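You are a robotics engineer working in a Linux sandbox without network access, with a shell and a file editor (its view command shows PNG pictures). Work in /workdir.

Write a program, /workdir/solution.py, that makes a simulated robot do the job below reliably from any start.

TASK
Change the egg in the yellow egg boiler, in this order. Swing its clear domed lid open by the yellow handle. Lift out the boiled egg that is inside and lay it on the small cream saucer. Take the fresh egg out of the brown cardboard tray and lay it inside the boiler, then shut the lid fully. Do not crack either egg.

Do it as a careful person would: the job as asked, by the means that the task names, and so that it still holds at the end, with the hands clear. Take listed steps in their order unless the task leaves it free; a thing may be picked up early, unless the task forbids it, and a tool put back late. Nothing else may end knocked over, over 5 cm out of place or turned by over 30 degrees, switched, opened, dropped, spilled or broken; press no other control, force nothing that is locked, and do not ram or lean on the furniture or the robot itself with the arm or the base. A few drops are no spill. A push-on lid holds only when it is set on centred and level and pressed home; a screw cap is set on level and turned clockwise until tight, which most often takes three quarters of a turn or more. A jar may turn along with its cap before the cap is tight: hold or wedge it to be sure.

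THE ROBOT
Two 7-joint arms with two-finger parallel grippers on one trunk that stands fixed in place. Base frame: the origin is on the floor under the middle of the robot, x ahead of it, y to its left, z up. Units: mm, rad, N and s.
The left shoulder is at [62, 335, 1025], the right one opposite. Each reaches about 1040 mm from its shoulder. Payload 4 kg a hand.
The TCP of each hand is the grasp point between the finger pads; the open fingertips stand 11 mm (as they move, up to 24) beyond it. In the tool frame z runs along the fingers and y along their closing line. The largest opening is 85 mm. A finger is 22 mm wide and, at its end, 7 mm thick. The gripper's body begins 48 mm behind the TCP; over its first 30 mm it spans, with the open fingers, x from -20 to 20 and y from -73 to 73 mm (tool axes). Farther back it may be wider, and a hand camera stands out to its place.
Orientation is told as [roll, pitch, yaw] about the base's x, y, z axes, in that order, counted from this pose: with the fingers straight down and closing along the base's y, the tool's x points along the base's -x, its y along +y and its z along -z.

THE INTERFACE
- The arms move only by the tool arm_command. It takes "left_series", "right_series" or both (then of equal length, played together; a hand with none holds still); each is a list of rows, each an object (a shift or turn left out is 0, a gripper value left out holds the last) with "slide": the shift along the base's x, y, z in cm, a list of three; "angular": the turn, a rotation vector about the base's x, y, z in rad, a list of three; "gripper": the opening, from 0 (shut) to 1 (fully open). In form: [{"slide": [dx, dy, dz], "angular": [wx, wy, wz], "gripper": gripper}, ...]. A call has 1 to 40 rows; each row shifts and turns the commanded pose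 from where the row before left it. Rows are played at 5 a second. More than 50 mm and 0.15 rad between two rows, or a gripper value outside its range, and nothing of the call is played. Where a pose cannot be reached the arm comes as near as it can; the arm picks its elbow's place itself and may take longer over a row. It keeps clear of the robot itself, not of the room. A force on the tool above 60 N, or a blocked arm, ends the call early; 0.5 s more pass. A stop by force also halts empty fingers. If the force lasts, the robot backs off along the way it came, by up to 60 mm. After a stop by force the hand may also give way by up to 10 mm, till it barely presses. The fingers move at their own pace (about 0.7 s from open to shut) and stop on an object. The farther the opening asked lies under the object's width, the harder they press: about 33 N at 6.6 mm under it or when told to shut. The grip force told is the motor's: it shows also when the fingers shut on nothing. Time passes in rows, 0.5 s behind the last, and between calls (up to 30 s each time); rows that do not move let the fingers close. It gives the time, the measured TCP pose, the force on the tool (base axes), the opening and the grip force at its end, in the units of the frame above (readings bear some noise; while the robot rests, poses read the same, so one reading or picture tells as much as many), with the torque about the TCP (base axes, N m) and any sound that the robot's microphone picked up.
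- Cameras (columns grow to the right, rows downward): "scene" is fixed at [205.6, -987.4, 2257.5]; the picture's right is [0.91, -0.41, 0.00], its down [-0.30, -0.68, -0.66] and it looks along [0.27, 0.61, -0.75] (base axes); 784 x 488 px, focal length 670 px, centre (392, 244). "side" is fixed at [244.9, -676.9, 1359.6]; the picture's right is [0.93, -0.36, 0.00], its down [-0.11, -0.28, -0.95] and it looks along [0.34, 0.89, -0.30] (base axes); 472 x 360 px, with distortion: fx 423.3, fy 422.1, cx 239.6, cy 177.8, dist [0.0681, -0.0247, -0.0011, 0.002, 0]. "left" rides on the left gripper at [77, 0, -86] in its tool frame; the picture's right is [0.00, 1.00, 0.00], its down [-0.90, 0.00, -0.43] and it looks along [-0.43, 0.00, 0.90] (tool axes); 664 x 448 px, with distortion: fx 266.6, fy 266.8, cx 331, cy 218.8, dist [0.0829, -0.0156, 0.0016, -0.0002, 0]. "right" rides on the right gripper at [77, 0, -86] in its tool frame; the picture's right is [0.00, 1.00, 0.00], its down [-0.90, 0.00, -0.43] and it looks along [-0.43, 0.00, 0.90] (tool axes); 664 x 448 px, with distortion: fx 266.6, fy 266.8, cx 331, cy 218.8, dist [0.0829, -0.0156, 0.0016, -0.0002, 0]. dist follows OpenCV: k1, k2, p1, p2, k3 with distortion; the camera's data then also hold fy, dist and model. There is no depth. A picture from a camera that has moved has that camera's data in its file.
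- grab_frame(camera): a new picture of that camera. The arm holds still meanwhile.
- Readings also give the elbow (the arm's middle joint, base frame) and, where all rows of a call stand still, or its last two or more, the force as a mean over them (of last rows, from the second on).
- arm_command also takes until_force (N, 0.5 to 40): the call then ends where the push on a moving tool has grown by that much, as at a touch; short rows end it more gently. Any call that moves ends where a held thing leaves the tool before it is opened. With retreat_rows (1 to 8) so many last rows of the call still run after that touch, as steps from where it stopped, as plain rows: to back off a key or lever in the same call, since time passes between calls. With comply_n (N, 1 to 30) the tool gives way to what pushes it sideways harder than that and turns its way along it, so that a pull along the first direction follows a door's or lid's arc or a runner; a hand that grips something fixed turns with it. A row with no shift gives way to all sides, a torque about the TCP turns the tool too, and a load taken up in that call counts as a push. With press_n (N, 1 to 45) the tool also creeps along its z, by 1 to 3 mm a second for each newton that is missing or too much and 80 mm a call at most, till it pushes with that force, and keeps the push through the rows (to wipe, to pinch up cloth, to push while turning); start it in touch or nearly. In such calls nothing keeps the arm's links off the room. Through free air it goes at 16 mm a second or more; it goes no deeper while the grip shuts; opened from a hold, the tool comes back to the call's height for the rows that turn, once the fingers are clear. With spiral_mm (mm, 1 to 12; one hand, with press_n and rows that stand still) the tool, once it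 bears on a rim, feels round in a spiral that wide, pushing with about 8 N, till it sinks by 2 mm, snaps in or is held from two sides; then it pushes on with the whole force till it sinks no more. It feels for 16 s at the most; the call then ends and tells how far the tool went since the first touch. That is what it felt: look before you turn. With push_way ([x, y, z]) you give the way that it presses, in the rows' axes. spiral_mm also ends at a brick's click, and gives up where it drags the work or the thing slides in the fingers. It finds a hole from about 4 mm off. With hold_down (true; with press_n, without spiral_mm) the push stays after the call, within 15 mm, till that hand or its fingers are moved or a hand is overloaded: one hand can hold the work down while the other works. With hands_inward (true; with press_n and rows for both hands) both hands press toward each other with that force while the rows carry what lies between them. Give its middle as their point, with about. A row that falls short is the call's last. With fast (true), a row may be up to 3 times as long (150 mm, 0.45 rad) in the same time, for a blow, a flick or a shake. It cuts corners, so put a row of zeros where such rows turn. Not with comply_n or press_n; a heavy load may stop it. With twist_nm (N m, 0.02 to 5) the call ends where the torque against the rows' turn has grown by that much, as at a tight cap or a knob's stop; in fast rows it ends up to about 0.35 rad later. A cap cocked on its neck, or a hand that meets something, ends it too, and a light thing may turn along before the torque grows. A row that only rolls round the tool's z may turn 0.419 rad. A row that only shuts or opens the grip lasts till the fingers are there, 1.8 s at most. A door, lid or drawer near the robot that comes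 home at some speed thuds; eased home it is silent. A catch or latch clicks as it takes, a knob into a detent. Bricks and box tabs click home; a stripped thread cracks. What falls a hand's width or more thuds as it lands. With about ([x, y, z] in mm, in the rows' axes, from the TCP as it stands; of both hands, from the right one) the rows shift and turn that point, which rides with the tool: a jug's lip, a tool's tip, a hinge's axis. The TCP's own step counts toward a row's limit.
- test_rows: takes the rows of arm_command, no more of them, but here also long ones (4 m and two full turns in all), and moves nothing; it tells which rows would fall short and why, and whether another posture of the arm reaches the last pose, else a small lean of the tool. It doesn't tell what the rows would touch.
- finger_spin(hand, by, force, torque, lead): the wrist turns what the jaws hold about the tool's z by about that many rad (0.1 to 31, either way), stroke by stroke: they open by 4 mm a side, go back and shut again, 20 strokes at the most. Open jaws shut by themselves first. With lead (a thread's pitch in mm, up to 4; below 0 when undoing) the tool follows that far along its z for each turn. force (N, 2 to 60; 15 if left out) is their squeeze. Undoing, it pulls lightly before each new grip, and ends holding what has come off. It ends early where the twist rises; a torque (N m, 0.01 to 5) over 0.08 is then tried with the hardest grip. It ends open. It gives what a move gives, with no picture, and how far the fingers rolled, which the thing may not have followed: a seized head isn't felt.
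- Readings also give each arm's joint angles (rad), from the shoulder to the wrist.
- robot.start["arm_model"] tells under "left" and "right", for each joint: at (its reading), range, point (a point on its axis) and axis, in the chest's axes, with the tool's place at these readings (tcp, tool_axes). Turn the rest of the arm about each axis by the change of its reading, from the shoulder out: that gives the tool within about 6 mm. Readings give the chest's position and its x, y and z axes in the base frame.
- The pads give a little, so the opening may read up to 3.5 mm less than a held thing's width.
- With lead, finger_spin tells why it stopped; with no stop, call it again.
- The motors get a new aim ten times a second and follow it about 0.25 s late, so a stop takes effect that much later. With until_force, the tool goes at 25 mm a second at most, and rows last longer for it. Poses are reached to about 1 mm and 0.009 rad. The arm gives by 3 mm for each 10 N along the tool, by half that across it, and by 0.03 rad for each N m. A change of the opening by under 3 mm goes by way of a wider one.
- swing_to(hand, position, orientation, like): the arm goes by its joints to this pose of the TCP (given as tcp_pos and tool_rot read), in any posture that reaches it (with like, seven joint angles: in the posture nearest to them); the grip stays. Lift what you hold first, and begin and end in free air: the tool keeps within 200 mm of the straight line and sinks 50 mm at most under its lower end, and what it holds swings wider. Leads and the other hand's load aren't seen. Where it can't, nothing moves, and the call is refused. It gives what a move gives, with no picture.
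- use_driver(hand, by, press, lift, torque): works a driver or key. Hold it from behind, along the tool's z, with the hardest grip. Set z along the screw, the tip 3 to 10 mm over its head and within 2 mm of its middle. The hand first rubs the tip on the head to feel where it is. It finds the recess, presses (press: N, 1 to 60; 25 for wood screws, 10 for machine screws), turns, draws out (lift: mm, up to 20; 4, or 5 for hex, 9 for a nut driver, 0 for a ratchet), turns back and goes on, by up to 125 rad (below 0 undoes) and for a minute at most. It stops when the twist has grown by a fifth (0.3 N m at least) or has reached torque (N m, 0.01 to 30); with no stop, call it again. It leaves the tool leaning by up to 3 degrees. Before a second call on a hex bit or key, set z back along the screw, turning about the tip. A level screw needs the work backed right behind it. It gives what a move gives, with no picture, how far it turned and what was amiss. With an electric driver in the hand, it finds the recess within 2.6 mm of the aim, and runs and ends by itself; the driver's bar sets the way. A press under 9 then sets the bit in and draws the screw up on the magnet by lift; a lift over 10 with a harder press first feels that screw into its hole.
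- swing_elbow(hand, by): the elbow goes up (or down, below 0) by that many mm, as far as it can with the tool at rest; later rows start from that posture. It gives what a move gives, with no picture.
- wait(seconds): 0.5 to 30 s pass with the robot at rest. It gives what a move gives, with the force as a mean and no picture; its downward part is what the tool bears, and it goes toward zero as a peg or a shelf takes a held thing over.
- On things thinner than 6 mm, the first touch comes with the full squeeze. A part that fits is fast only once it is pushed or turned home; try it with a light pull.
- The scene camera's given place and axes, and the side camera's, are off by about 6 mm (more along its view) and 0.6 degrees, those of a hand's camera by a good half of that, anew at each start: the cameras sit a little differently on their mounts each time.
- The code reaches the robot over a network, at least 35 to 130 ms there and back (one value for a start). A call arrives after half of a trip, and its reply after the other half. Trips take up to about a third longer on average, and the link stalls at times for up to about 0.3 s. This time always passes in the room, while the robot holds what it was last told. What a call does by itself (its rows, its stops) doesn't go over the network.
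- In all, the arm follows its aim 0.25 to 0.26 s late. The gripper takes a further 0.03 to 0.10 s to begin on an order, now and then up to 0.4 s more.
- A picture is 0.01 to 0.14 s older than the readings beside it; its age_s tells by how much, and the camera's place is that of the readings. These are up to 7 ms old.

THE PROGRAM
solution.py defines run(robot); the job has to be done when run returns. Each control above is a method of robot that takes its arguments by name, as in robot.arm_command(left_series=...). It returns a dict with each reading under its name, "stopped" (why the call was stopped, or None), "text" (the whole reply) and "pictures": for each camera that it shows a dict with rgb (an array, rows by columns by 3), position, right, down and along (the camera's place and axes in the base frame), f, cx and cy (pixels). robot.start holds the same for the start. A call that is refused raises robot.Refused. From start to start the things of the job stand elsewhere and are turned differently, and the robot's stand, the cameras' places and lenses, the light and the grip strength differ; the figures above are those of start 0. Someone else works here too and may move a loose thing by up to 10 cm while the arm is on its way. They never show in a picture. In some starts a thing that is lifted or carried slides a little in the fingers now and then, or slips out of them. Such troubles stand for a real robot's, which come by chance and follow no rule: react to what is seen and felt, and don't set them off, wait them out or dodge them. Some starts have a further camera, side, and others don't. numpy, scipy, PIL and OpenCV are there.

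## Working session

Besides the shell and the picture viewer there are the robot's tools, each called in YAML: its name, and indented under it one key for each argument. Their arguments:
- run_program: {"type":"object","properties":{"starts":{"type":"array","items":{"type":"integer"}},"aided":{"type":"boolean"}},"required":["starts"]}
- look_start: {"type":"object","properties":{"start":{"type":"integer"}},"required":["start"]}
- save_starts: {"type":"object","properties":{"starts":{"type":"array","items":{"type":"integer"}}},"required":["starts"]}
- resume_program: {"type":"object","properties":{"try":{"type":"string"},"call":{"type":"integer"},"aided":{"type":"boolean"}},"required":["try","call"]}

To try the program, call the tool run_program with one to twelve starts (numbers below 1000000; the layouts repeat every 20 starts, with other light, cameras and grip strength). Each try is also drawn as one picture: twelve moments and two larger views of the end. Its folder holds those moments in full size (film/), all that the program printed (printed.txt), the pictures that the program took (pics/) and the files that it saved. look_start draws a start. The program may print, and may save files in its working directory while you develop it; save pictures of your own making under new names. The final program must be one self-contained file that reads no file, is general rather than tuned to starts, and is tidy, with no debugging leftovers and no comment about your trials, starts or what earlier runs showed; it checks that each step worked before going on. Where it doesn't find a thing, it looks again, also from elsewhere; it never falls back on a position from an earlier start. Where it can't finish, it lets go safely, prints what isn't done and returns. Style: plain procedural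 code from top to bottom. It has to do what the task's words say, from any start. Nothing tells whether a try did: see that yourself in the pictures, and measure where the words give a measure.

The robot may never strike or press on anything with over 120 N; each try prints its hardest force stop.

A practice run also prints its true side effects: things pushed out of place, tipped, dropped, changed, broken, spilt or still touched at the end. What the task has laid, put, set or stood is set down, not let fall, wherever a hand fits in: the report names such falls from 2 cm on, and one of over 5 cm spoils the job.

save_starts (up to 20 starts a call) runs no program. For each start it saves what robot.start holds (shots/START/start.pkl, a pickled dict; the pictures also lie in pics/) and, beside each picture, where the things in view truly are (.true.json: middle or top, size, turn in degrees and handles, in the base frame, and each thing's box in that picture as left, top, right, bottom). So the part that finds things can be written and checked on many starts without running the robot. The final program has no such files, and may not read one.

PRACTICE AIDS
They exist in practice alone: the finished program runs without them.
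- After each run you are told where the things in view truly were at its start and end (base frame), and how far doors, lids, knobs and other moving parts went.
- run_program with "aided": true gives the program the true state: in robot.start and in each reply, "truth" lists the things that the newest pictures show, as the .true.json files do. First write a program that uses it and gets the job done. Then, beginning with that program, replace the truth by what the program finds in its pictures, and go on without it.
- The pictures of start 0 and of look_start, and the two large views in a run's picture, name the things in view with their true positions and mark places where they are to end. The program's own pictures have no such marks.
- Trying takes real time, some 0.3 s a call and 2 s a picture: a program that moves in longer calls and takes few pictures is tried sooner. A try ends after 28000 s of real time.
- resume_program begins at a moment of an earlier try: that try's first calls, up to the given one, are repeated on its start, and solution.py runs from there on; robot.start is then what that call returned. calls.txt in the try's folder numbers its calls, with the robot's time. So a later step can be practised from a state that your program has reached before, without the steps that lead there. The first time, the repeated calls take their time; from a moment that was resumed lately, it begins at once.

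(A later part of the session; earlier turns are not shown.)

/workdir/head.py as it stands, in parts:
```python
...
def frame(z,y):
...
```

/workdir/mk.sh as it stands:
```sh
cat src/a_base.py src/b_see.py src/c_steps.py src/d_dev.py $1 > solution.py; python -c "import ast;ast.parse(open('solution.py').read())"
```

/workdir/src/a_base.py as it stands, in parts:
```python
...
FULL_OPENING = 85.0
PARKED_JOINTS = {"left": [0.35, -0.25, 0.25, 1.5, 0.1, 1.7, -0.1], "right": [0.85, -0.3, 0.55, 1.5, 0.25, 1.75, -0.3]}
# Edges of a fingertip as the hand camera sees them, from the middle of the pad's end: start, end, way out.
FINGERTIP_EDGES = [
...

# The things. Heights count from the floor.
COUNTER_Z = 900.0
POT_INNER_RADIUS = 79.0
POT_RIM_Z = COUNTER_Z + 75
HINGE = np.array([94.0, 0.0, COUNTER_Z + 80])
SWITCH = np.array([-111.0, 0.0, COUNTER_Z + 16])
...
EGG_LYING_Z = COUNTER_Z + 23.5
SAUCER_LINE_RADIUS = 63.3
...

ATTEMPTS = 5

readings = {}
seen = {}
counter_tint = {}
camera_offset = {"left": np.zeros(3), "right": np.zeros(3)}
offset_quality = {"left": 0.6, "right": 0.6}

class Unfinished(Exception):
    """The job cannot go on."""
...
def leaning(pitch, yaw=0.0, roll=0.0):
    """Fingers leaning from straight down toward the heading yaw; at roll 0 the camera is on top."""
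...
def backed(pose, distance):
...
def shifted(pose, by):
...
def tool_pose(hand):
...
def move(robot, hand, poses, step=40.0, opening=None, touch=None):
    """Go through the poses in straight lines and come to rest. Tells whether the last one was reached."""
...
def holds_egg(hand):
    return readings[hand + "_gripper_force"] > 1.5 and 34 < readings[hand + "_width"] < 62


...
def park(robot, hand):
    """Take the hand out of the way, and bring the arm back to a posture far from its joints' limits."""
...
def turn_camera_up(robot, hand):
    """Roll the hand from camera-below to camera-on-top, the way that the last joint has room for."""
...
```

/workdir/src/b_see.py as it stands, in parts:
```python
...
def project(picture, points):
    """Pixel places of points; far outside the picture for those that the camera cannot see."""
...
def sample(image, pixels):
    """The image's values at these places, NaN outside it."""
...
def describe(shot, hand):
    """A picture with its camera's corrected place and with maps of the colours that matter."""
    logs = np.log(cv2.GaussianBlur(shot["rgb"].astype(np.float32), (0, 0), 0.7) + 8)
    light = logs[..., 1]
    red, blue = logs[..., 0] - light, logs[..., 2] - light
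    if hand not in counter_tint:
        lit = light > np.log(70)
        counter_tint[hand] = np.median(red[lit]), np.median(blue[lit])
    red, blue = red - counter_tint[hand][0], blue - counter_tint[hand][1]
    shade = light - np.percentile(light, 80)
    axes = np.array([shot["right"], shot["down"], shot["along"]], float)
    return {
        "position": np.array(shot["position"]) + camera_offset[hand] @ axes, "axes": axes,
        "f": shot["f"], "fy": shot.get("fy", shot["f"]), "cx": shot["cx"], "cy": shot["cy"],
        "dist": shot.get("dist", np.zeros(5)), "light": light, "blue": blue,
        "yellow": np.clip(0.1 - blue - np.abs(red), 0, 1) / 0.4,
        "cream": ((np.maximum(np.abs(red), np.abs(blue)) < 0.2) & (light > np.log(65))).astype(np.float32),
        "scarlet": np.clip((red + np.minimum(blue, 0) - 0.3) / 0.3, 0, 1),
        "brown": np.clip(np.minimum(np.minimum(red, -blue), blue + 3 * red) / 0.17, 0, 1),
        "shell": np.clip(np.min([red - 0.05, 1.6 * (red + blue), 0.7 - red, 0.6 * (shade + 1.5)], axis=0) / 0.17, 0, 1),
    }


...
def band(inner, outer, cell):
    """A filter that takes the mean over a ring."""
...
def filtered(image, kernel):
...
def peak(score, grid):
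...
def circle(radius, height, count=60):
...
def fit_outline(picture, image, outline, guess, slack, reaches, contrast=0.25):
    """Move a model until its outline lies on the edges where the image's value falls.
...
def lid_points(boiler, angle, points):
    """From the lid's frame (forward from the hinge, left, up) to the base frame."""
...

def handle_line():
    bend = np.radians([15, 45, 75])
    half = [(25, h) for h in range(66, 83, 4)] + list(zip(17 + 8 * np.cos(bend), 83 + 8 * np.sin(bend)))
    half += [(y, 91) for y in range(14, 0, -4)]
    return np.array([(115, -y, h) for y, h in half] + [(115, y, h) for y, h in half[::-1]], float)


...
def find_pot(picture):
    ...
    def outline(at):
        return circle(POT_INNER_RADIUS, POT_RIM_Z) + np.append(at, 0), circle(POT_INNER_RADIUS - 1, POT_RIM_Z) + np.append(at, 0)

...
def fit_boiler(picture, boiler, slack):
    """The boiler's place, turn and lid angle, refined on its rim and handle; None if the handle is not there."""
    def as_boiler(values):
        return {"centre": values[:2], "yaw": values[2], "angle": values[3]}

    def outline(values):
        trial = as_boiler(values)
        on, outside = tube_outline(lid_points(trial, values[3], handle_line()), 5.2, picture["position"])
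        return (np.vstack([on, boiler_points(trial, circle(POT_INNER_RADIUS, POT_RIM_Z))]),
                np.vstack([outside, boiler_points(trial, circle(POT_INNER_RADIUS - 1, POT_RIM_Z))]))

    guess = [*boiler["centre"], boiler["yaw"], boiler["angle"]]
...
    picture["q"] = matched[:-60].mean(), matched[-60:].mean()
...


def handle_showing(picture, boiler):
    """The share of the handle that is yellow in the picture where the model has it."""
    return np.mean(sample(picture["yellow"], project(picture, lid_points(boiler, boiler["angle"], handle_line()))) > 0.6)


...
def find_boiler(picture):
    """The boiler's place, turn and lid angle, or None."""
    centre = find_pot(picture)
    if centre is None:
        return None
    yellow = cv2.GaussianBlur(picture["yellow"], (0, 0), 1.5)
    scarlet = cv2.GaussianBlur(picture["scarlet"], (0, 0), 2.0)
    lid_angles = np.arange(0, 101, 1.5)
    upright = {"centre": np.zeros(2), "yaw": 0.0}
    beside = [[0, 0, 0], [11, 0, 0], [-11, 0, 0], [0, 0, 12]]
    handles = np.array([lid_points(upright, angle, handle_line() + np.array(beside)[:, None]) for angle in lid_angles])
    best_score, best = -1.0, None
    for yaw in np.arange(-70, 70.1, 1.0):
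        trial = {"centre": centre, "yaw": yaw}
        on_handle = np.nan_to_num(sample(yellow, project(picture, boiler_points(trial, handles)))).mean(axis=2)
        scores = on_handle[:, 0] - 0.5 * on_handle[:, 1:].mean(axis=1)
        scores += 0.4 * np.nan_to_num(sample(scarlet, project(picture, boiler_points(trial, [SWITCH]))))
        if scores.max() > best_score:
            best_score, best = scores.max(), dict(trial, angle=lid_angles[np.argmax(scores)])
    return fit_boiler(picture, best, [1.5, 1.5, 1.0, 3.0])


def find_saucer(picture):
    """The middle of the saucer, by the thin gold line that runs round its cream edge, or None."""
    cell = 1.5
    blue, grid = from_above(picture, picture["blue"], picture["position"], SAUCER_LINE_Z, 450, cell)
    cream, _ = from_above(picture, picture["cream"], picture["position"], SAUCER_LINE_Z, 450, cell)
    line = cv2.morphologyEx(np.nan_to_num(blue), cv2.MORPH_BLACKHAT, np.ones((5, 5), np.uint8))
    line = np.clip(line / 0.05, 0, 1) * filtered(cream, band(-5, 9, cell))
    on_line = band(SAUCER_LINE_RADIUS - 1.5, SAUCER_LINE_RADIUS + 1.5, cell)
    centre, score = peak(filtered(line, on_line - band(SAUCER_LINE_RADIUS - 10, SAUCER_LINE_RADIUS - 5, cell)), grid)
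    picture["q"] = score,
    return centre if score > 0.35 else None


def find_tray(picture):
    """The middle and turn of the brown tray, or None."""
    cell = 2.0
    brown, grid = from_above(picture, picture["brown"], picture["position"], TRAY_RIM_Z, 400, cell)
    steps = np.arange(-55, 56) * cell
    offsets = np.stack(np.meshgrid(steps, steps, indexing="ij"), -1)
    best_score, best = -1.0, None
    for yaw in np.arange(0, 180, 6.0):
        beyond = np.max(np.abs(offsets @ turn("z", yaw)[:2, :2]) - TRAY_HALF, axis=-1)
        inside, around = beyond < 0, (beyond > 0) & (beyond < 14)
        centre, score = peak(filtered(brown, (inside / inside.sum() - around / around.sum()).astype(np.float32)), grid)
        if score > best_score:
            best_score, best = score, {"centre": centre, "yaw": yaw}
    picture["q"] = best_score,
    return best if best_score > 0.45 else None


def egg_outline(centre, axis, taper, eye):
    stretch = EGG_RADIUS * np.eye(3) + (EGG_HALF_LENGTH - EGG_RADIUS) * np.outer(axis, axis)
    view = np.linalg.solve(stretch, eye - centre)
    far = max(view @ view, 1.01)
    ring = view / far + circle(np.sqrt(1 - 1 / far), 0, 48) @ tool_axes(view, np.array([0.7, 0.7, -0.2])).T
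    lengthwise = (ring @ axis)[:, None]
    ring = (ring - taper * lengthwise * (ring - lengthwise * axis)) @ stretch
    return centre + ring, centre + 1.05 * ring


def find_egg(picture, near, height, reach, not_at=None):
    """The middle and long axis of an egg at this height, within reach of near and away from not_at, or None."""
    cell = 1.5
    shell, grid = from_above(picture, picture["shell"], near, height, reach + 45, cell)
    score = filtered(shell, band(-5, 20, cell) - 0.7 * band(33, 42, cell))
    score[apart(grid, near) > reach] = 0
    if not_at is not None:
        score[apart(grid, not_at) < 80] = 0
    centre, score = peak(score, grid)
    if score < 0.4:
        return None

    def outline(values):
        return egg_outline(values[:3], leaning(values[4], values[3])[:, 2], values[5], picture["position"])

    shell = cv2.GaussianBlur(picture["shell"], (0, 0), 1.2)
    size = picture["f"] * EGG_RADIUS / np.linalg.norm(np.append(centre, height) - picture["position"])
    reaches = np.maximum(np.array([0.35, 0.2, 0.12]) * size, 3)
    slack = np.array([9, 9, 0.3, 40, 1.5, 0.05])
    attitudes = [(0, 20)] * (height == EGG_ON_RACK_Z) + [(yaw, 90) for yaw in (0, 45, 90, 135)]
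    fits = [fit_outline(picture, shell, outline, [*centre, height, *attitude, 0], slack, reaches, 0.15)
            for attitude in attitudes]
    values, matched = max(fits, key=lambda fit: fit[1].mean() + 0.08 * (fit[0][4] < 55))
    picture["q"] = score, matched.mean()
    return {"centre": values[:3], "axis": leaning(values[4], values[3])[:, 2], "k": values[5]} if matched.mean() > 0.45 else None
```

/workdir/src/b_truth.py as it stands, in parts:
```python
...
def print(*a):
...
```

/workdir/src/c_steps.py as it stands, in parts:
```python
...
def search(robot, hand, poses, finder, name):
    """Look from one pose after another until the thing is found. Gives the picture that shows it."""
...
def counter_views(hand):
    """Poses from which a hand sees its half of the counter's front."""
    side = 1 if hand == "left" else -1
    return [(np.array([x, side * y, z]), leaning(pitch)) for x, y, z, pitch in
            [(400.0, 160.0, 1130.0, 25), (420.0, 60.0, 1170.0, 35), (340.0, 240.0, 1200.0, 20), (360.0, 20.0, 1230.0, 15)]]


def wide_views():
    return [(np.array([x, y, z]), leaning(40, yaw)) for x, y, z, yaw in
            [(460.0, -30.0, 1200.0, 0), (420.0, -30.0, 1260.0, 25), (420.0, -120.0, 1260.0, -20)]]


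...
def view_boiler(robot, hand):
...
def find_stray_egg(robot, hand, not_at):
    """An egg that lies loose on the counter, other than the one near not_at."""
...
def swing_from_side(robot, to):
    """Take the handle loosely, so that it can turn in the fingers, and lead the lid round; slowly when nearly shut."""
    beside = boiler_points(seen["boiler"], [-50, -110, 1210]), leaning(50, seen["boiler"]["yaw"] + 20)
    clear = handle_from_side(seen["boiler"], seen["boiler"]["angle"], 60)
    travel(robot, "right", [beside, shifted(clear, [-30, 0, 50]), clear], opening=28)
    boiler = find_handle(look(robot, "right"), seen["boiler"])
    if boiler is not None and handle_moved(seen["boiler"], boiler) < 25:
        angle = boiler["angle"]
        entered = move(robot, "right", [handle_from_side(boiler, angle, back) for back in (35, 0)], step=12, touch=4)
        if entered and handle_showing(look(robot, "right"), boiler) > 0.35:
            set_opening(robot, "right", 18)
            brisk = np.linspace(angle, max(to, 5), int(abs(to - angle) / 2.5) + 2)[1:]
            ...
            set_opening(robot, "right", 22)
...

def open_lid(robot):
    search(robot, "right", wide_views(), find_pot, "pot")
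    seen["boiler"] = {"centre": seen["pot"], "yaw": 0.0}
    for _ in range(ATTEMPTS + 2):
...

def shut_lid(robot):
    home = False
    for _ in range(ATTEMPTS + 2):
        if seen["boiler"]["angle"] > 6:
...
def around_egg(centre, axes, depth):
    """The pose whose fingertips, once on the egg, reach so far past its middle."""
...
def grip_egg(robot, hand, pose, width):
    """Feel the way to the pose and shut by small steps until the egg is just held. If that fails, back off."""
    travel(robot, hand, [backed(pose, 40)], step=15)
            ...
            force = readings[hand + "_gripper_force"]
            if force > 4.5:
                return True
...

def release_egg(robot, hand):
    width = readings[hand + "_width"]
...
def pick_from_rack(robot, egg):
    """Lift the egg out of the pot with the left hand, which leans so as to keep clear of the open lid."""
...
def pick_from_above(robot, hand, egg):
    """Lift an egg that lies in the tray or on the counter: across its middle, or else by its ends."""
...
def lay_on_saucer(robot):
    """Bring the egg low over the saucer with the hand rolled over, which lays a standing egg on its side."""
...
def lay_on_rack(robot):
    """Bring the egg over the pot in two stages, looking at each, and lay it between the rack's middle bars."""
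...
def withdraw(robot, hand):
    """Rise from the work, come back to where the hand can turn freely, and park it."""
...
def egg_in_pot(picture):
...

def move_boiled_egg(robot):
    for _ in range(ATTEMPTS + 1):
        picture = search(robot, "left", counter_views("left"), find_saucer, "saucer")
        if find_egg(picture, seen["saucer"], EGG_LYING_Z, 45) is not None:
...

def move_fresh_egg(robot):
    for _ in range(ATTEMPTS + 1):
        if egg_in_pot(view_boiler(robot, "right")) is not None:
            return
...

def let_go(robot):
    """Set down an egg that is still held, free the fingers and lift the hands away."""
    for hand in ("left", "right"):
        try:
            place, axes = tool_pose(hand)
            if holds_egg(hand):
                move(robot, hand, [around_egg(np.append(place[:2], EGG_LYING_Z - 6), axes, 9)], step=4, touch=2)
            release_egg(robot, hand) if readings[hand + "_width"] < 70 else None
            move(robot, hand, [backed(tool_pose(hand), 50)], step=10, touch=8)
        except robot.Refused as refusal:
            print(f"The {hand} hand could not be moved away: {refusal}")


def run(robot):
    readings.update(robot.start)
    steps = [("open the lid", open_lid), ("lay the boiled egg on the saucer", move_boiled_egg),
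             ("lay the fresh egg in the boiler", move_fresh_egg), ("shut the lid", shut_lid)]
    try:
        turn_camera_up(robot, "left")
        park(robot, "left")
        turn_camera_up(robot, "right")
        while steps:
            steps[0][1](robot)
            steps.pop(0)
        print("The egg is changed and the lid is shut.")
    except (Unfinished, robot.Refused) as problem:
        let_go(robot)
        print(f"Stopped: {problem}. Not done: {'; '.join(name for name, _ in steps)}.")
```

```bash
cd /workdir; cp -r src src_bak; python - <<'E'
import re
p='/workdir/src/b_see.py';s=open(p).read()
s=re.sub(r'\n    picture\["q"\] = [^\n]*','',s)
s=s.replace('''    return {"centre": values[:3], "axis": leaning(values[4], values[3])[:, 2], "k": values[5]} if matched.mean() > 0.45 else None''',
'''    return {"centre": values[:3], "axis": leaning(values[4], values[3])[:, 2]} if matched.mean() > 0.45 else None''')
s=s.replace('''        "shell": np.clip(np.min([red - 0.05, 1.6 * (red + blue), 0.7 - red, 0.6 * (shade + 1.5)], axis=0) / 0.17, 0, 1),''',
'''        "shell": np.clip(shell / 0.17, 0, 1),''')
s=s.replace('''    axes = np.array([shot["right"], shot["down"], shot["along"]], float)
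''','''    shell = np.min([red - 0.05, 1.6 * (red + blue), 0.7 - red, 0.6 * (shade + 1.5)], axis=0)
    axes = np.array([shot["right"], shot["down"], shot["along"]], float)
''')
s=s.replace('''        return circle(POT_INNER_RADIUS, POT_RIM_Z) + np.append(at, 0), circle(POT_INNER_RADIUS - 1, POT_RIM_Z) + np.append(at, 0)''',
'''        return [circle(radius, POT_RIM_Z) + np.append(at, 0) for radius in (POT_INNER_RADIUS, POT_INNER_RADIUS - 1)]''')
s=s.replace('''def handle_line():
''','''def handle_line():
    """The middle line of the handle, a loop of round bar, in the lid's frame."""
''')
s=s.replace('''def egg_outline(centre, axis, taper, eye):
''','''def egg_outline(centre, axis, taper, eye):
    """The outline of an egg, a tapered ellipsoid, as seen from the eye."""
''')
s=s.replace('''    values, matched = fit_outline(picture, picture["yellow"], outline, guess, np.array(slack), (6, 4, 3))
    return as_boiler(values) if matched[:-60].mean() > 0.4 else None''','''    values, matched = fit_outline(picture, picture["yellow"], outline, guess, np.array(slack), (6, 4, 3))
    on_handle = matched[:2 * len(handle_line())]
    return as_boiler(values) if on_handle.mean() > 0.4 else None''')
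s=s.replace('''    return np.mean(sample(picture["yellow"], project(picture, lid_points(boiler, boiler["angle"], handle_line()))) > 0.6)''',
'''    pixels = project(picture, lid_points(boiler, boiler["angle"], handle_line()))
    return np.mean(sample(picture["yellow"], pixels) > 0.6)''')
s=s.replace('''    handles = np.array([lid_points(upright, angle, handle_line() + np.array(beside)[:, None]) for angle in lid_angles])''',
'''    handles = np.array([lid_points(upright, angle, handle_line() + beside[:, None]) for angle in lid_angles])''')
s=s.replace('''    beside = [[0, 0, 0], [11, 0, 0], [-11, 0, 0], [0, 0, 12]]''','''    beside = np.array([[0, 0, 0], [11, 0, 0], [-11, 0, 0], [0, 0, 12]])''')
s=s.replace('''    centre, score = peak(filtered(line, on_line - band(SAUCER_LINE_RADIUS - 10, SAUCER_LINE_RADIUS - 5, cell)), grid)''',
'''    inside_line = band(SAUCER_LINE_RADIUS - 10, SAUCER_LINE_RADIUS - 5, cell)
    centre, score = peak(filtered(line, on_line - inside_line), grid)''')
s=s.replace('''        centre, score = peak(filtered(brown, (inside / inside.sum() - around / around.sum()).astype(np.float32)), grid)''',
'''        shape = (inside / inside.sum() - around / around.sum()).astype(np.float32)
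        centre, score = peak(filtered(brown, shape), grid)''')
open(p,'w').write(s)

p='/workdir/src/a_base.py';s=open(p).read()
s=s.replace('''PARKED_JOINTS = {"left": [0.35, -0.25, 0.25, 1.5, 0.1, 1.7, -0.1], "right": [0.85, -0.3, 0.55, 1.5, 0.25, 1.75, -0.3]}''',
'''PARKED_JOINTS = {"left": [0.35, -0.25, 0.25, 1.5, 0.1, 1.7, -0.1],
                 "right": [0.85, -0.3, 0.55, 1.5, 0.25, 1.75, -0.3]}''')
s=s.replace('''# The things. Heights count from the floor.''','''# The shapes of the things. Heights count from the floor; HINGE and SWITCH are in the boiler's frame.''')
s=s.replace('''ATTEMPTS = 5

readings = {}
seen = {}
''','''ATTEMPTS = 5
EGG_GRIP_FORCE = 7.5

# The newest readings, where each thing was last seen, and what is learnt about the hand cameras.
readings = {}
seen = {}
''')
s=s.replace('''> 1.5 and 34 <''','''> 1.2 and 34 <''')
open(p,'w').write(s)

p='/workdir/src/c_steps.py';s=open(p).read()
s=s.replace("if force > 4.5:","if force > EGG_GRIP_FORCE:")
s=s.replace("until the egg is just held. If that fails","until the egg is held. If that fails")
s=s.replace('''    return [(np.array([x, side * y, z]), leaning(pitch)) for x, y, z, pitch in
            [(400.0, 160.0, 1130.0, 25), (420.0, 60.0, 1170.0, 35), (340.0, 240.0, 1200.0, 20), (360.0, 20.0, 1230.0, 15)]]''',
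'''    views = [(400, 160, 1130, 25), (420, 60, 1170, 35), (340, 240, 1200, 20), (360, 20, 1230, 15)]
    return [(np.array([x, side * y, z], float), leaning(pitch)) for x, y, z, pitch in views]''')
s=s.replace('''def wide_views():
    return [(np.array([x, y, z]), leaning(40, yaw)) for x, y, z, yaw in
            [(460.0, -30.0, 1200.0, 0), (420.0, -30.0, 1260.0, 25), (420.0, -120.0, 1260.0, -20)]]''',
'''def wide_views():
    """Poses from which a hand sees the back of the counter."""
    views = [(460, -30, 1200, 0), (420, -30, 1260, 25), (420, -120, 1260, -20)]
    return [(np.array([x, y, z], float), leaning(40, yaw)) for x, y, z, yaw in views]''')
old=s[s.index("def let_go(robot):"):]
s=s.replace(old,'''def let_go(robot):
    """Set down an egg that is still held, free the fingers and lift the hands away."""
    for hand in ("left", "right"):
        try:
            place, axes = tool_pose(hand)
            if holds_egg(hand):
                move(robot, hand, [around_egg(np.append(place[:2], EGG_LYING_Z - 8), axes, 9)], step=2, touch=2)
            if readings[hand + "_width"] < FULL_OPENING - 15:
                release(robot, hand)
                move(robot, hand, [backed(tool_pose(hand), 50)], step=10, touch=8)
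        except robot.Refused as refusal:
            print(f"The {hand} hand could not be moved away: {refusal}")


def run(robot):
    readings.update(robot.start)
    to_do = ["open the lid", "lay the boiled egg on the saucer", "lay the fresh egg in the boiler", "shut the lid"]
    try:
        turn_camera_up(robot, "left")
        park(robot, "left")
        turn_camera_up(robot, "right")
        for step in (open_lid, move_boiled_egg, move_fresh_egg, shut_lid):
            step(robot)
            to_do.pop(0)
        print("The egg is changed and the lid is shut.")
    except (Unfinished, robot.Refused) as problem:
        let_go(robot)
        print(f"Stopped: {problem}. Not done: {'; '.join(to_do)}.")
''')
s=s.replace("release_egg(","release(")
s=s.replace('''def open_lid(robot):
''','''def open_lid(robot):
    """From the front the hand can only begin the lid's swing; it ends it from the side."""
''')
s=s.replace('''def move_boiled_egg(robot):
''','''def move_boiled_egg(robot):
    """Go on until an egg is seen on the saucer. One that has slipped is picked up where it lies."""
''')
s=s.replace('''def move_fresh_egg(robot):
''','''def move_fresh_egg(robot):
    """Go on until an egg is seen in the boiler. One that has slipped is picked up where it lies."""
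''')
s=s.replace('''def shut_lid(robot):
''','''def shut_lid(robot):
    """Go on until the lid is both felt and seen to be shut."""
''')
s=s.replace('''def let_go(robot):''','''# ---------------------------------------------------------------- the job

def let_go(robot):''')
s=s.replace('''    """Take the handle loosely, so that it can turn in the fingers, and lead the lid round; slowly when nearly shut."""''',
'''    """Take the handle loosely, so that it can turn in the fingers, and lead the lid round, slowly near shut."""''')
open(p,'w').write(s)
E
cat src/a_base.py src/b_see.py src/c_steps.py > solution.py; awk 'length>120{print FILENAME": "FNR": "length}' solution.py; python -m pyflakes solution.py 2>&1 | head; for n in $(grep -oE '^[A-Z_]+ =' solution.py | tr -d ' =') $(grep -oE '^def \w+' solution.py | cut -c5-); do c=$(grep -cw $n solution.py); [ $c -lt 2 ] && echo unused $n; done; wc solution.py; sed -n '/looking about/,$p' solution.py
```

```text
solution.py: 775: 121
python3.13: No module named pyflakes
unused run
  865  4875 39571 solution.py
# ---------------------------------------------------------------- looking about

def search(robot, hand, poses, finder, name):
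    """Look from one pose after another until the thing is found. Gives the picture that shows it."""
    for pose in poses:
        if np.linalg.norm(pose[0] - tool_pose(hand)[0]) > 5:
            travel(robot, hand, [pose])
        picture = look(robot, hand)
        found = finder(picture)
        if found is not None:
            seen[name] = found
            return picture
    raise Unfinished(f"the {name} was not found")


def counter_views(hand):
    """Poses from which a hand sees its half of the counter's front."""
    side = 1 if hand == "left" else -1
    views = [(400, 160, 1130, 25), (420, 60, 1170, 35), (340, 240, 1200, 20), (360, 20, 1230, 15)]
    return [(np.array([x, side * y, z], float), leaning(pitch)) for x, y, z, pitch in views]


def wide_views():
    """Poses from which a hand sees the back of the counter."""
    views = [(460, -30, 1200, 0), (420, -30, 1260, 25), (420, -120, 1260, -20)]
    return [(np.array([x, y, z], float), leaning(40, yaw)) for x, y, z, yaw in views]


def over_boiler(boiler, aside=0.0):
    return boiler_points(boiler, [-116, aside, 1165]), leaning(55, boiler["yaw"])


def view_boiler(robot, hand):
    poses = [over_boiler(seen["boiler"], aside) for aside in (0, -50, 50)]
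    return search(robot, hand, poses + wide_views(), find_boiler, "boiler")


def find_stray_egg(robot, hand, not_at):
    """An egg that lies loose on the counter, other than the one near not_at."""
    for pose in counter_views(hand):
        travel(robot, hand, [pose])
        egg = find_egg(look(robot, hand), boiler_points(seen["boiler"], [-130, 0, 0]), EGG_LYING_Z, 300, not_at)
        if egg is not None:
            return egg
    raise Unfinished("the egg was not found")


# ---------------------------------------------------------------- the lid

def handle_moved(before, now):
    return np.linalg.norm(np.subtract(*(lid_points(b, b["angle"], [115, 0, 91]) for b in (before, now))))


def handle_from_front(boiler, angle, pitch):
    """The pose that holds the handle's two legs between the pads."""
    axes = leaning(pitch, boiler["yaw"])
    return lid_points(boiler, angle, [115, 0, 81]) - axes[:, 2] * (tip_beyond_tcp(61) - 14), axes


def handle_from_side(boiler, angle, back=0.0):
    """The pose that has the handle's right corner between the fingers, as far round as the arm reaches.

    With back, the hand stands off by so much, on a line that stays clear of the dome.
    """
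    corner = lid_points(boiler, angle, [115, -23, 87])
    normal = lid_points(boiler, angle, [115, -23, 88]) - corner
    for yaw in np.arange(74, 30, -0.25):
        along = leaning(68 + angle / 11, boiler["yaw"] + yaw)[:, 2]
        axes = tool_axes(along, np.cross(along, normal))
        place = corner - axes @ [-4 - angle / 30, 0, tip_beyond_tcp(18) - 15]
        if np.linalg.norm(place - WRIST_TO_TCP * along - SHOULDER["right"]) < WRIST_REACH:
            break
    return place - back * unit(along - normal * max(along @ normal, 0)), axes


def swing_from_front(robot, to):
    """Grip the handle across its legs and raise the lid a little way."""
    travel(robot, "right", [backed(handle_from_front(seen["boiler"], seen["boiler"]["angle"], 62), 70)])
    boiler = find_boiler(look(robot, "right"))
    if boiler is None or handle_moved(seen["boiler"], boiler) > 15:
        return
    start = boiler["angle"]
    pose = handle_from_front(boiler, start, 62)
    if move(robot, "right", [backed(pose, 45), pose], step=15, touch=4):
        set_opening(robot, "right", 54)
        if readings["right_gripper_force"] > 3:
            arc = [handle_from_front(boiler, angle, 62 - (angle - start)) for angle in np.linspace(start, to, 11)[1:]]
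            move(robot, "right", arc, step=8)
        set_opening(robot, "right", 75)
    travel(robot, "right", [backed(tool_pose("right"), 60)], step=15)
    set_opening(robot, "right", FULL_OPENING)


def swing_from_side(robot, to):
    """Take the handle loosely, so that it can turn in the fingers, and lead the lid round, slowly near shut."""
    beside = boiler_points(seen["boiler"], [-50, -110, 1210]), leaning(50, seen["boiler"]["yaw"] + 20)
    clear = handle_from_side(seen["boiler"], seen["boiler"]["angle"], 60)
    travel(robot, "right", [beside, shifted(clear, [-30, 0, 50]), clear], opening=28)
    boiler = find_handle(look(robot, "right"), seen["boiler"])
    if boiler is not None and handle_moved(seen["boiler"], boiler) < 25:
        angle = boiler["angle"]
        entered = move(robot, "right", [handle_from_side(boiler, angle, back) for back in (35, 0)], step=12, touch=4)
        if entered and handle_showing(look(robot, "right"), boiler) > 0.35:
            set_opening(robot, "right", 18)
            brisk = np.linspace(angle, max(to, 5), int(abs(to - angle) / 2.5) + 2)[1:]
            angles = np.append(brisk, np.arange(4.8, to, -0.2))
            move(robot, "right", [handle_from_side(boiler, a) for a in angles], step=8)
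            angle = min(angles, key=lambda a: np.linalg.norm(handle_from_side(boiler, a)[0] - tool_pose("right")[0]))
            set_opening(robot, "right", 22)
        clear = handle_from_side(boiler, angle, 60)
        travel(robot, "right", [clear], step=15)
    travel(robot, "right", [shifted(clear, [-30, 0, 50]), beside], opening=FULL_OPENING)


def press_lid(robot):
    """Press lightly on the handle's top. Tells whether it stands as low as that of a shut lid."""
    axes = leaning(35, seen["boiler"]["yaw"])
    top = lid_points(seen["boiler"], 0, [115, 0, 96]) - axes @ [-7, 0, tip_beyond_tcp(0)], axes
    travel(robot, "right", [shifted(top, [0, 0, 35])], opening=0)
    if move(robot, "right", [shifted(top, [0, 0, 6])], step=3, touch=5):
        move(robot, "right", [shifted(top, [0, 0, -8])], step=0.5, touch=5)
    gap = tool_pose("right")[0][2] - top[0][2]
    travel(robot, "right", [shifted(top, [0, 0, 40])], step=15)
    set_opening(robot, "right", FULL_OPENING)
    return abs(gap) < 3


def open_lid(robot):
    """From the front the hand can only begin the lid's swing; it ends it from the side."""
    search(robot, "right", wide_views(), find_pot, "pot")
    seen["boiler"] = {"centre": seen["pot"], "yaw": 0.0}
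    for _ in range(ATTEMPTS + 2):
        view_boiler(robot, "right")
        angle = seen["boiler"]["angle"]
        if angle > 80:
            park(robot, "right")
            return
        if angle < 40:
            swing_from_front(robot, min(angle + 25, 47))
        else:
            swing_from_side(robot, 89)
    raise Unfinished("the lid did not open")


def shut_lid(robot):
    """Go on until the lid is both felt and seen to be shut."""
    home = False
    for _ in range(ATTEMPTS + 2):
        if seen["boiler"]["angle"] > 6:
            swing_from_side(robot, -2.5)
        else:
            home = press_lid(robot)
        view_boiler(robot, "right")
        if home and seen["boiler"]["angle"] < 2:
            park(robot, "right")
            return
    raise Unfinished("the lid did not shut")


# ---------------------------------------------------------------- the eggs

def around_egg(centre, axes, depth):
    """The pose whose fingertips, once on the egg, reach so far past its middle."""
    return centre - axes[:, 2] * (tip_beyond_tcp(2 * EGG_RADIUS) - depth), axes


def egg_width(egg, closing):
    return 2 * np.sqrt(EGG_RADIUS ** 2 + (EGG_HALF_LENGTH ** 2 - EGG_RADIUS ** 2) * (egg["axis"] @ closing) ** 2)


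def grip_egg(robot, hand, pose, width):
    """Feel the way to the pose and shut by small steps until the egg is held. If that fails, back off."""
    travel(robot, hand, [backed(pose, 40)], step=15)
    if move(robot, hand, [pose], step=6, touch=3):
        opening = width + 3
        while opening > 33:
            set_opening(robot, hand, opening)
            force = readings[hand + "_gripper_force"]
            if force > EGG_GRIP_FORCE:
                return True
            opening -= 3.1 if force < 1 else 1.4
        set_opening(robot, hand, width + 15)
    travel(robot, hand, [backed(tool_pose(hand), 45)], step=15)
    return False


def carry(robot, hand, poses, step=30.0):
    """Move with an egg. Tells whether it is still between the fingers."""
    if holds_egg(hand):
        travel(robot, hand, poses, step)
    return holds_egg(hand)


def release(robot, hand):
    width = readings[hand + "_width"]
    set_opening(robot, hand, width + 6)
    set_opening(robot, hand, width + 15)


def lay_down(robot, hand, pose):
    """Lower the egg until it is felt to rest, let go and rise."""
    if carry(robot, hand, [shifted(pose, [0, 0, 20])], step=12):
        move(robot, hand, [shifted(pose, [0, 0, -8])], step=2, touch=2)
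        release(robot, hand)
    travel(robot, hand, [shifted(tool_pose(hand), [0, 0, 45])], step=12)


def pick_from_rack(robot, egg):
    """Lift the egg out of the pot with the left hand, which leans so as to keep clear of the open lid."""
    boiler = seen["boiler"]
    toward_hinge = (egg["centre"][:2] - boiler["centre"]) @ heading(boiler["yaw"])[:2]
    axes = leaning(np.clip(25 + 0.65 * toward_hinge, 20, 57), boiler["yaw"])
    width = egg_width(egg, axes[:, 1])
    travel(robot, "left", [backed(around_egg(egg["centre"], axes, 9), 60)], opening=width + 19)
    egg = find_egg(look(robot, "left"), egg["centre"], EGG_ON_RACK_Z, 12)
    if egg is None:
        return False
    pose = around_egg(egg["centre"] + [0, 0, 1], axes, 9)
    tips = egg["centre"] + np.outer([-1, 1], axes[:, 1]) * (width / 2 + 16) + 9 * axes[:, 2] - 10 * axes[:, 0]
    if apart(tips, boiler["centre"]).max() > POT_INNER_RADIUS - 3:
        pose = shifted(pose, [0, 0, max(POT_RIM_Z + 1 - tips[0, 2], 0)])
    return (grip_egg(robot, "left", pose, width)
            and carry(robot, "left", [shifted(pose, [-10, 0, 35])], step=8)
            and carry(robot, "left", [(boiler_points(boiler, [-110, 0, 1030]), leaning(35, 0, 30))]))


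def wall_side(egg, across, tray):
    """The side of an egg in the tray on which the wall leaves no room for a finger, or None."""
    def beyond_wall(points):
        offsets = (points[..., :2] - tray["centre"]) @ turn("z", tray["yaw"])[:2, :2]
        return np.max(np.abs(offsets) - TRAY_HALF)

    if tray is None or beyond_wall(egg["centre"]) > 0:
        return None
    pad = np.outer([-12, 12], np.cross(across, UP))
    side = max((across, -across), key=lambda way: beyond_wall(egg["centre"] + 38 * way + pad))
    return side if beyond_wall(egg["centre"] + 38 * side + pad) > -5 else None


def draw_from_wall(robot, hand, egg, wall, across, tray):
    """Pinch the egg from above the tray's wall and move it to the middle of the tray."""
    pose = around_egg(egg["centre"] - 2 * wall, tool_axes(np.tan(np.radians(22)) * wall - UP, across), 0)
    if grip_egg(robot, hand, pose, 2 * EGG_RADIUS):
        inward = np.append(0.9 * (tray["centre"] - egg["centre"][:2]), 0)
        carry(robot, hand, [shifted(pose, 3 * UP), shifted(pose, inward + 3 * UP), shifted(pose, inward)], step=8)
        set_opening(robot, hand, 56)
        travel(robot, hand, [backed(tool_pose(hand), 35)], step=15)
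        egg["centre"] = egg["centre"] + inward


def pick_from_above(robot, hand, egg):
    """Lift an egg that lies in the tray or on the counter: across its middle, or else by its ends."""
    by_ends = False
    for _ in range(ATTEMPTS):
        across = unit(egg["axis"] * [1, 1, 0] if by_ends else np.cross(egg["axis"], UP))
        across *= 1 if (across[0] > 0) == (hand == "right") else -1
        width = egg_width(egg, across)
        travel(robot, hand, [backed(around_egg(egg["centre"], tool_axes(-UP, across), 9), 65)], opening=width + 17)
        picture = look(robot, hand)
        before, egg = egg, find_egg(picture, egg["centre"], EGG_LYING_Z, 60)
        if egg is None:
            return False
        if apart(egg["centre"], before["centre"]) > 20 or abs(egg["axis"] @ before["axis"]) < 0.95:
            continue
        tray = find_tray(picture)
        wall = None if by_ends else wall_side(egg, across, tray)
        if wall is not None:
            draw_from_wall(robot, hand, egg, wall, across, tray)
            continue
        pose = around_egg(egg["centre"], tool_axes(-UP, across), 10)
        if grip_egg(robot, hand, pose, width):
            return carry(robot, hand, [shifted(pose, [0, 0, 35])], step=8)
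        by_ends = not by_ends
    return False


def lay_on_saucer(robot):
    """Bring the egg low over the saucer with the hand rolled over, which lays a standing egg on its side."""
    place, _ = tool_pose("left")
    yaw = azimuth(seen["saucer"] - SHOULDER["left"][:2]) + 35
    axes = leaning(34, yaw, 180)
    way = [(np.append((place[:2] + seen["saucer"]) / 2 - [20, 0], 1010), leaning(25, yaw / 2, 120))]
    for _ in range(ATTEMPTS):
        aim = seen["saucer"]
        pose = around_egg(np.append(aim, SAUCER_FLOOR_Z + 23) + 10 * heading(yaw), axes, 9)
        above = shifted(pose, [0, 0, 38])
        if not carry(robot, "left", way + [above]):
            return
        wider = [(above[0] + by, leaning(5, yaw, 180)) for by in ([-20, 0, 50], [-60, 0, 130], [-80, -70, 160])]
        search(robot, "left", [above] + wider, find_saucer, "saucer")
        if apart(seen["saucer"], aim) < 10:
            lay_down(robot, "left", pose)
            return
        way = []
    raise Unfinished("the saucer did not stay in its place")


def lay_on_rack(robot):
    """Bring the egg over the pot in two stages, looking at each, and lay it between the rack's middle bars."""
    boiler = seen["boiler"]
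    axes = leaning(17, boiler["yaw"], -90)
    place, held_axes = tool_pose("right")
    way = [(np.append(place[:2], 1020), held_axes)] if apart(place, boiler["centre"]) < 200 else []
    for _ in range(ATTEMPTS):
        before = around_egg(boiler_points(boiler, [-135, -20, EGG_ON_RACK_Z + 35]), axes, 10)
        if not carry(robot, "right", way + [before]):
            return
        search(robot, "right", [before, shifted(before, [-30, 0, 70]), shifted(before, [-30, 70, 140])], find_pot, "pot")
        way = []
        aim, boiler["centre"] = boiler["centre"], seen["pot"]
        if apart(seen["pot"], aim) > 30:
            continue
        if not carry(robot, "right", [around_egg(boiler_points(boiler, [-15, 0, EGG_ON_RACK_Z + 35]), axes, 10)]):
            return
        pot = find_pot(look(robot, "right"))
        if pot is not None and apart(pot, boiler["centre"]) < 12:
            lay_down(robot, "right", around_egg(np.append(pot, EGG_ON_RACK_Z), axes, 10))
            return
    raise Unfinished("the boiler did not stay in its place")


def withdraw(robot, hand):
    """Rise from the work, come back to where the hand can turn freely, and park it."""
    place, axes = tool_pose(hand)
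    clear = np.array([min(place[0], seen["boiler"]["centre"][0] - 130), place[1], max(place[2], 1120)])
    way = [(np.append(place[:2], max(place[2], 1020)), axes)]
    travel(robot, hand, way + [(clear, leaning(15, 0, 90 if hand == "left" else -90))])
    park(robot, hand)


def egg_in_pot(picture):
    return find_egg(picture, seen["boiler"]["centre"], EGG_ON_RACK_Z, 70)


def move_boiled_egg(robot):
    """Go on until an egg is seen on the saucer. One that has slipped is picked up where it lies."""
    for _ in range(ATTEMPTS + 1):
        picture = search(robot, "left", counter_views("left"), find_saucer, "saucer")
        if find_egg(picture, seen["saucer"], EGG_LYING_Z, 45) is not None:
            park(robot, "left")
            return
        egg = egg_in_pot(view_boiler(robot, "left"))
        if egg is not None:
            held = pick_from_rack(robot, egg)
        else:
            search(robot, "left", counter_views("left")[::-1], find_tray, "tray")
            held = pick_from_above(robot, "left", find_stray_egg(robot, "left", seen["tray"]["centre"]))
        if held:
            lay_on_saucer(robot)
        withdraw(robot, "left")
    raise Unfinished("the boiled egg did not get onto the saucer")


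def move_fresh_egg(robot):
    """Go on until an egg is seen in the boiler. One that has slipped is picked up where it lies."""
    for _ in range(ATTEMPTS + 1):
        if egg_in_pot(view_boiler(robot, "right")) is not None:
            return
        picture = search(robot, "right", counter_views("right"), find_tray, "tray")
        egg = find_egg(picture, seen["tray"]["centre"], EGG_LYING_Z, 80)
        if egg is None:
            egg = find_stray_egg(robot, "right", seen["saucer"])
        if pick_from_above(robot, "right", egg):
            lay_on_rack(robot)
        withdraw(robot, "right")
    raise Unfinished("the fresh egg did not get into the boiler")


# ---------------------------------------------------------------- the job

def let_go(robot):
    """Set down an egg that is still held, free the fingers and lift the hands away."""
    for hand in ("left", "right"):
        try:
            place, axes = tool_pose(hand)
            if holds_egg(hand):
                move(robot, hand, [around_egg(np.append(place[:2], EGG_LYING_Z - 8), axes, 9)], step=2, touch=2)
            if readings[hand + "_width"] < FULL_OPENING - 15:
                release(robot, hand)
                move(robot, hand, [backed(tool_pose(hand), 50)], step=10, touch=8)
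        except robot.Refused as refusal:
            print(f"The {hand} hand could not be moved away: {refusal}")


def run(robot):
    readings.update(robot.start)
    to_do = ["open the lid", "lay the boiled egg on the saucer", "lay the fresh egg in the boiler", "shut the lid"]
    try:
        turn_camera_up(robot, "left")
        park(robot, "left")
        turn_camera_up(robot, "right")
        for step in (open_lid, move_boiled_egg, move_fresh_egg, shut_lid):
            step(robot)
            to_do.pop(0)
        print("The egg is changed and the lid is shut.")
    except (Unfinished, robot.Refused) as problem:
        let_go(robot)
        print(f"Stopped: {problem}. Not done: {'; '.join(to_do)}.")
```

```bash
cd /workdir; python - <<'E'
p='/workdir/src/c_steps.py';s=open(p).read()
s=s.replace('''        search(robot, "right", [before, shifted(before, [-30, 0, 70]), shifted(before, [-30, 70, 140])], find_pot, "pot")
''','''        wider = [shifted(before, by) for by in ([-30, 0, 70], [-30, 70, 140])]
        search(robot, "right", [before] + wider, find_pot, "pot")
''')
old=s[s.index("def move_boiled_egg"):s.index("# ---------------------------------------------------------------- the job")]
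s=s.replace(old,'''def move_boiled_egg(robot):
    """Go on until the egg is seen on the saucer. If it has slipped, it is picked up where it lies."""
    search(robot, "left", counter_views("left"), find_saucer, "saucer")
    for _ in range(ATTEMPTS):
        egg = egg_in_pot(view_boiler(robot, "left"))
        if egg is not None:
            held = pick_from_rack(robot, egg)
        else:
            search(robot, "left", counter_views("left")[::-1], find_tray, "tray")
            held = pick_from_above(robot, "left", find_stray_egg(robot, "left", seen["tray"]["centre"]))
        if held:
            lay_on_saucer(robot)
        withdraw(robot, "left")
        picture = search(robot, "left", counter_views("left"), find_saucer, "saucer")
        if find_egg(picture, seen["saucer"], EGG_LYING_Z, 45) is not None:
            park(robot, "left")
            return
    raise Unfinished("the boiled egg did not get onto the saucer")


def move_fresh_egg(robot):
    """Go on until the egg is seen in the boiler. If it has slipped, it is picked up where it lies."""
    for _ in range(ATTEMPTS):
        picture = search(robot, "right", counter_views("right"), find_tray, "tray")
        egg = find_egg(picture, seen["tray"]["centre"], EGG_LYING_Z, 80)
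        if egg is None:
            egg = find_stray_egg(robot, "right", seen["saucer"])
        if pick_from_above(robot, "right", egg):
            lay_on_rack(robot)
        withdraw(robot, "right")
        if egg_in_pot(view_boiler(robot, "right")) is not None:
            return
    raise Unfinished("the fresh egg did not get into the boiler")


''')
open(p,'w').write(s)
E
sh mk.sh; awk 'length>120{print FILENAME": "FNR": "length}' src/a_base.py src/b_see.py src/c_steps.py
```

```text
(no output)
```

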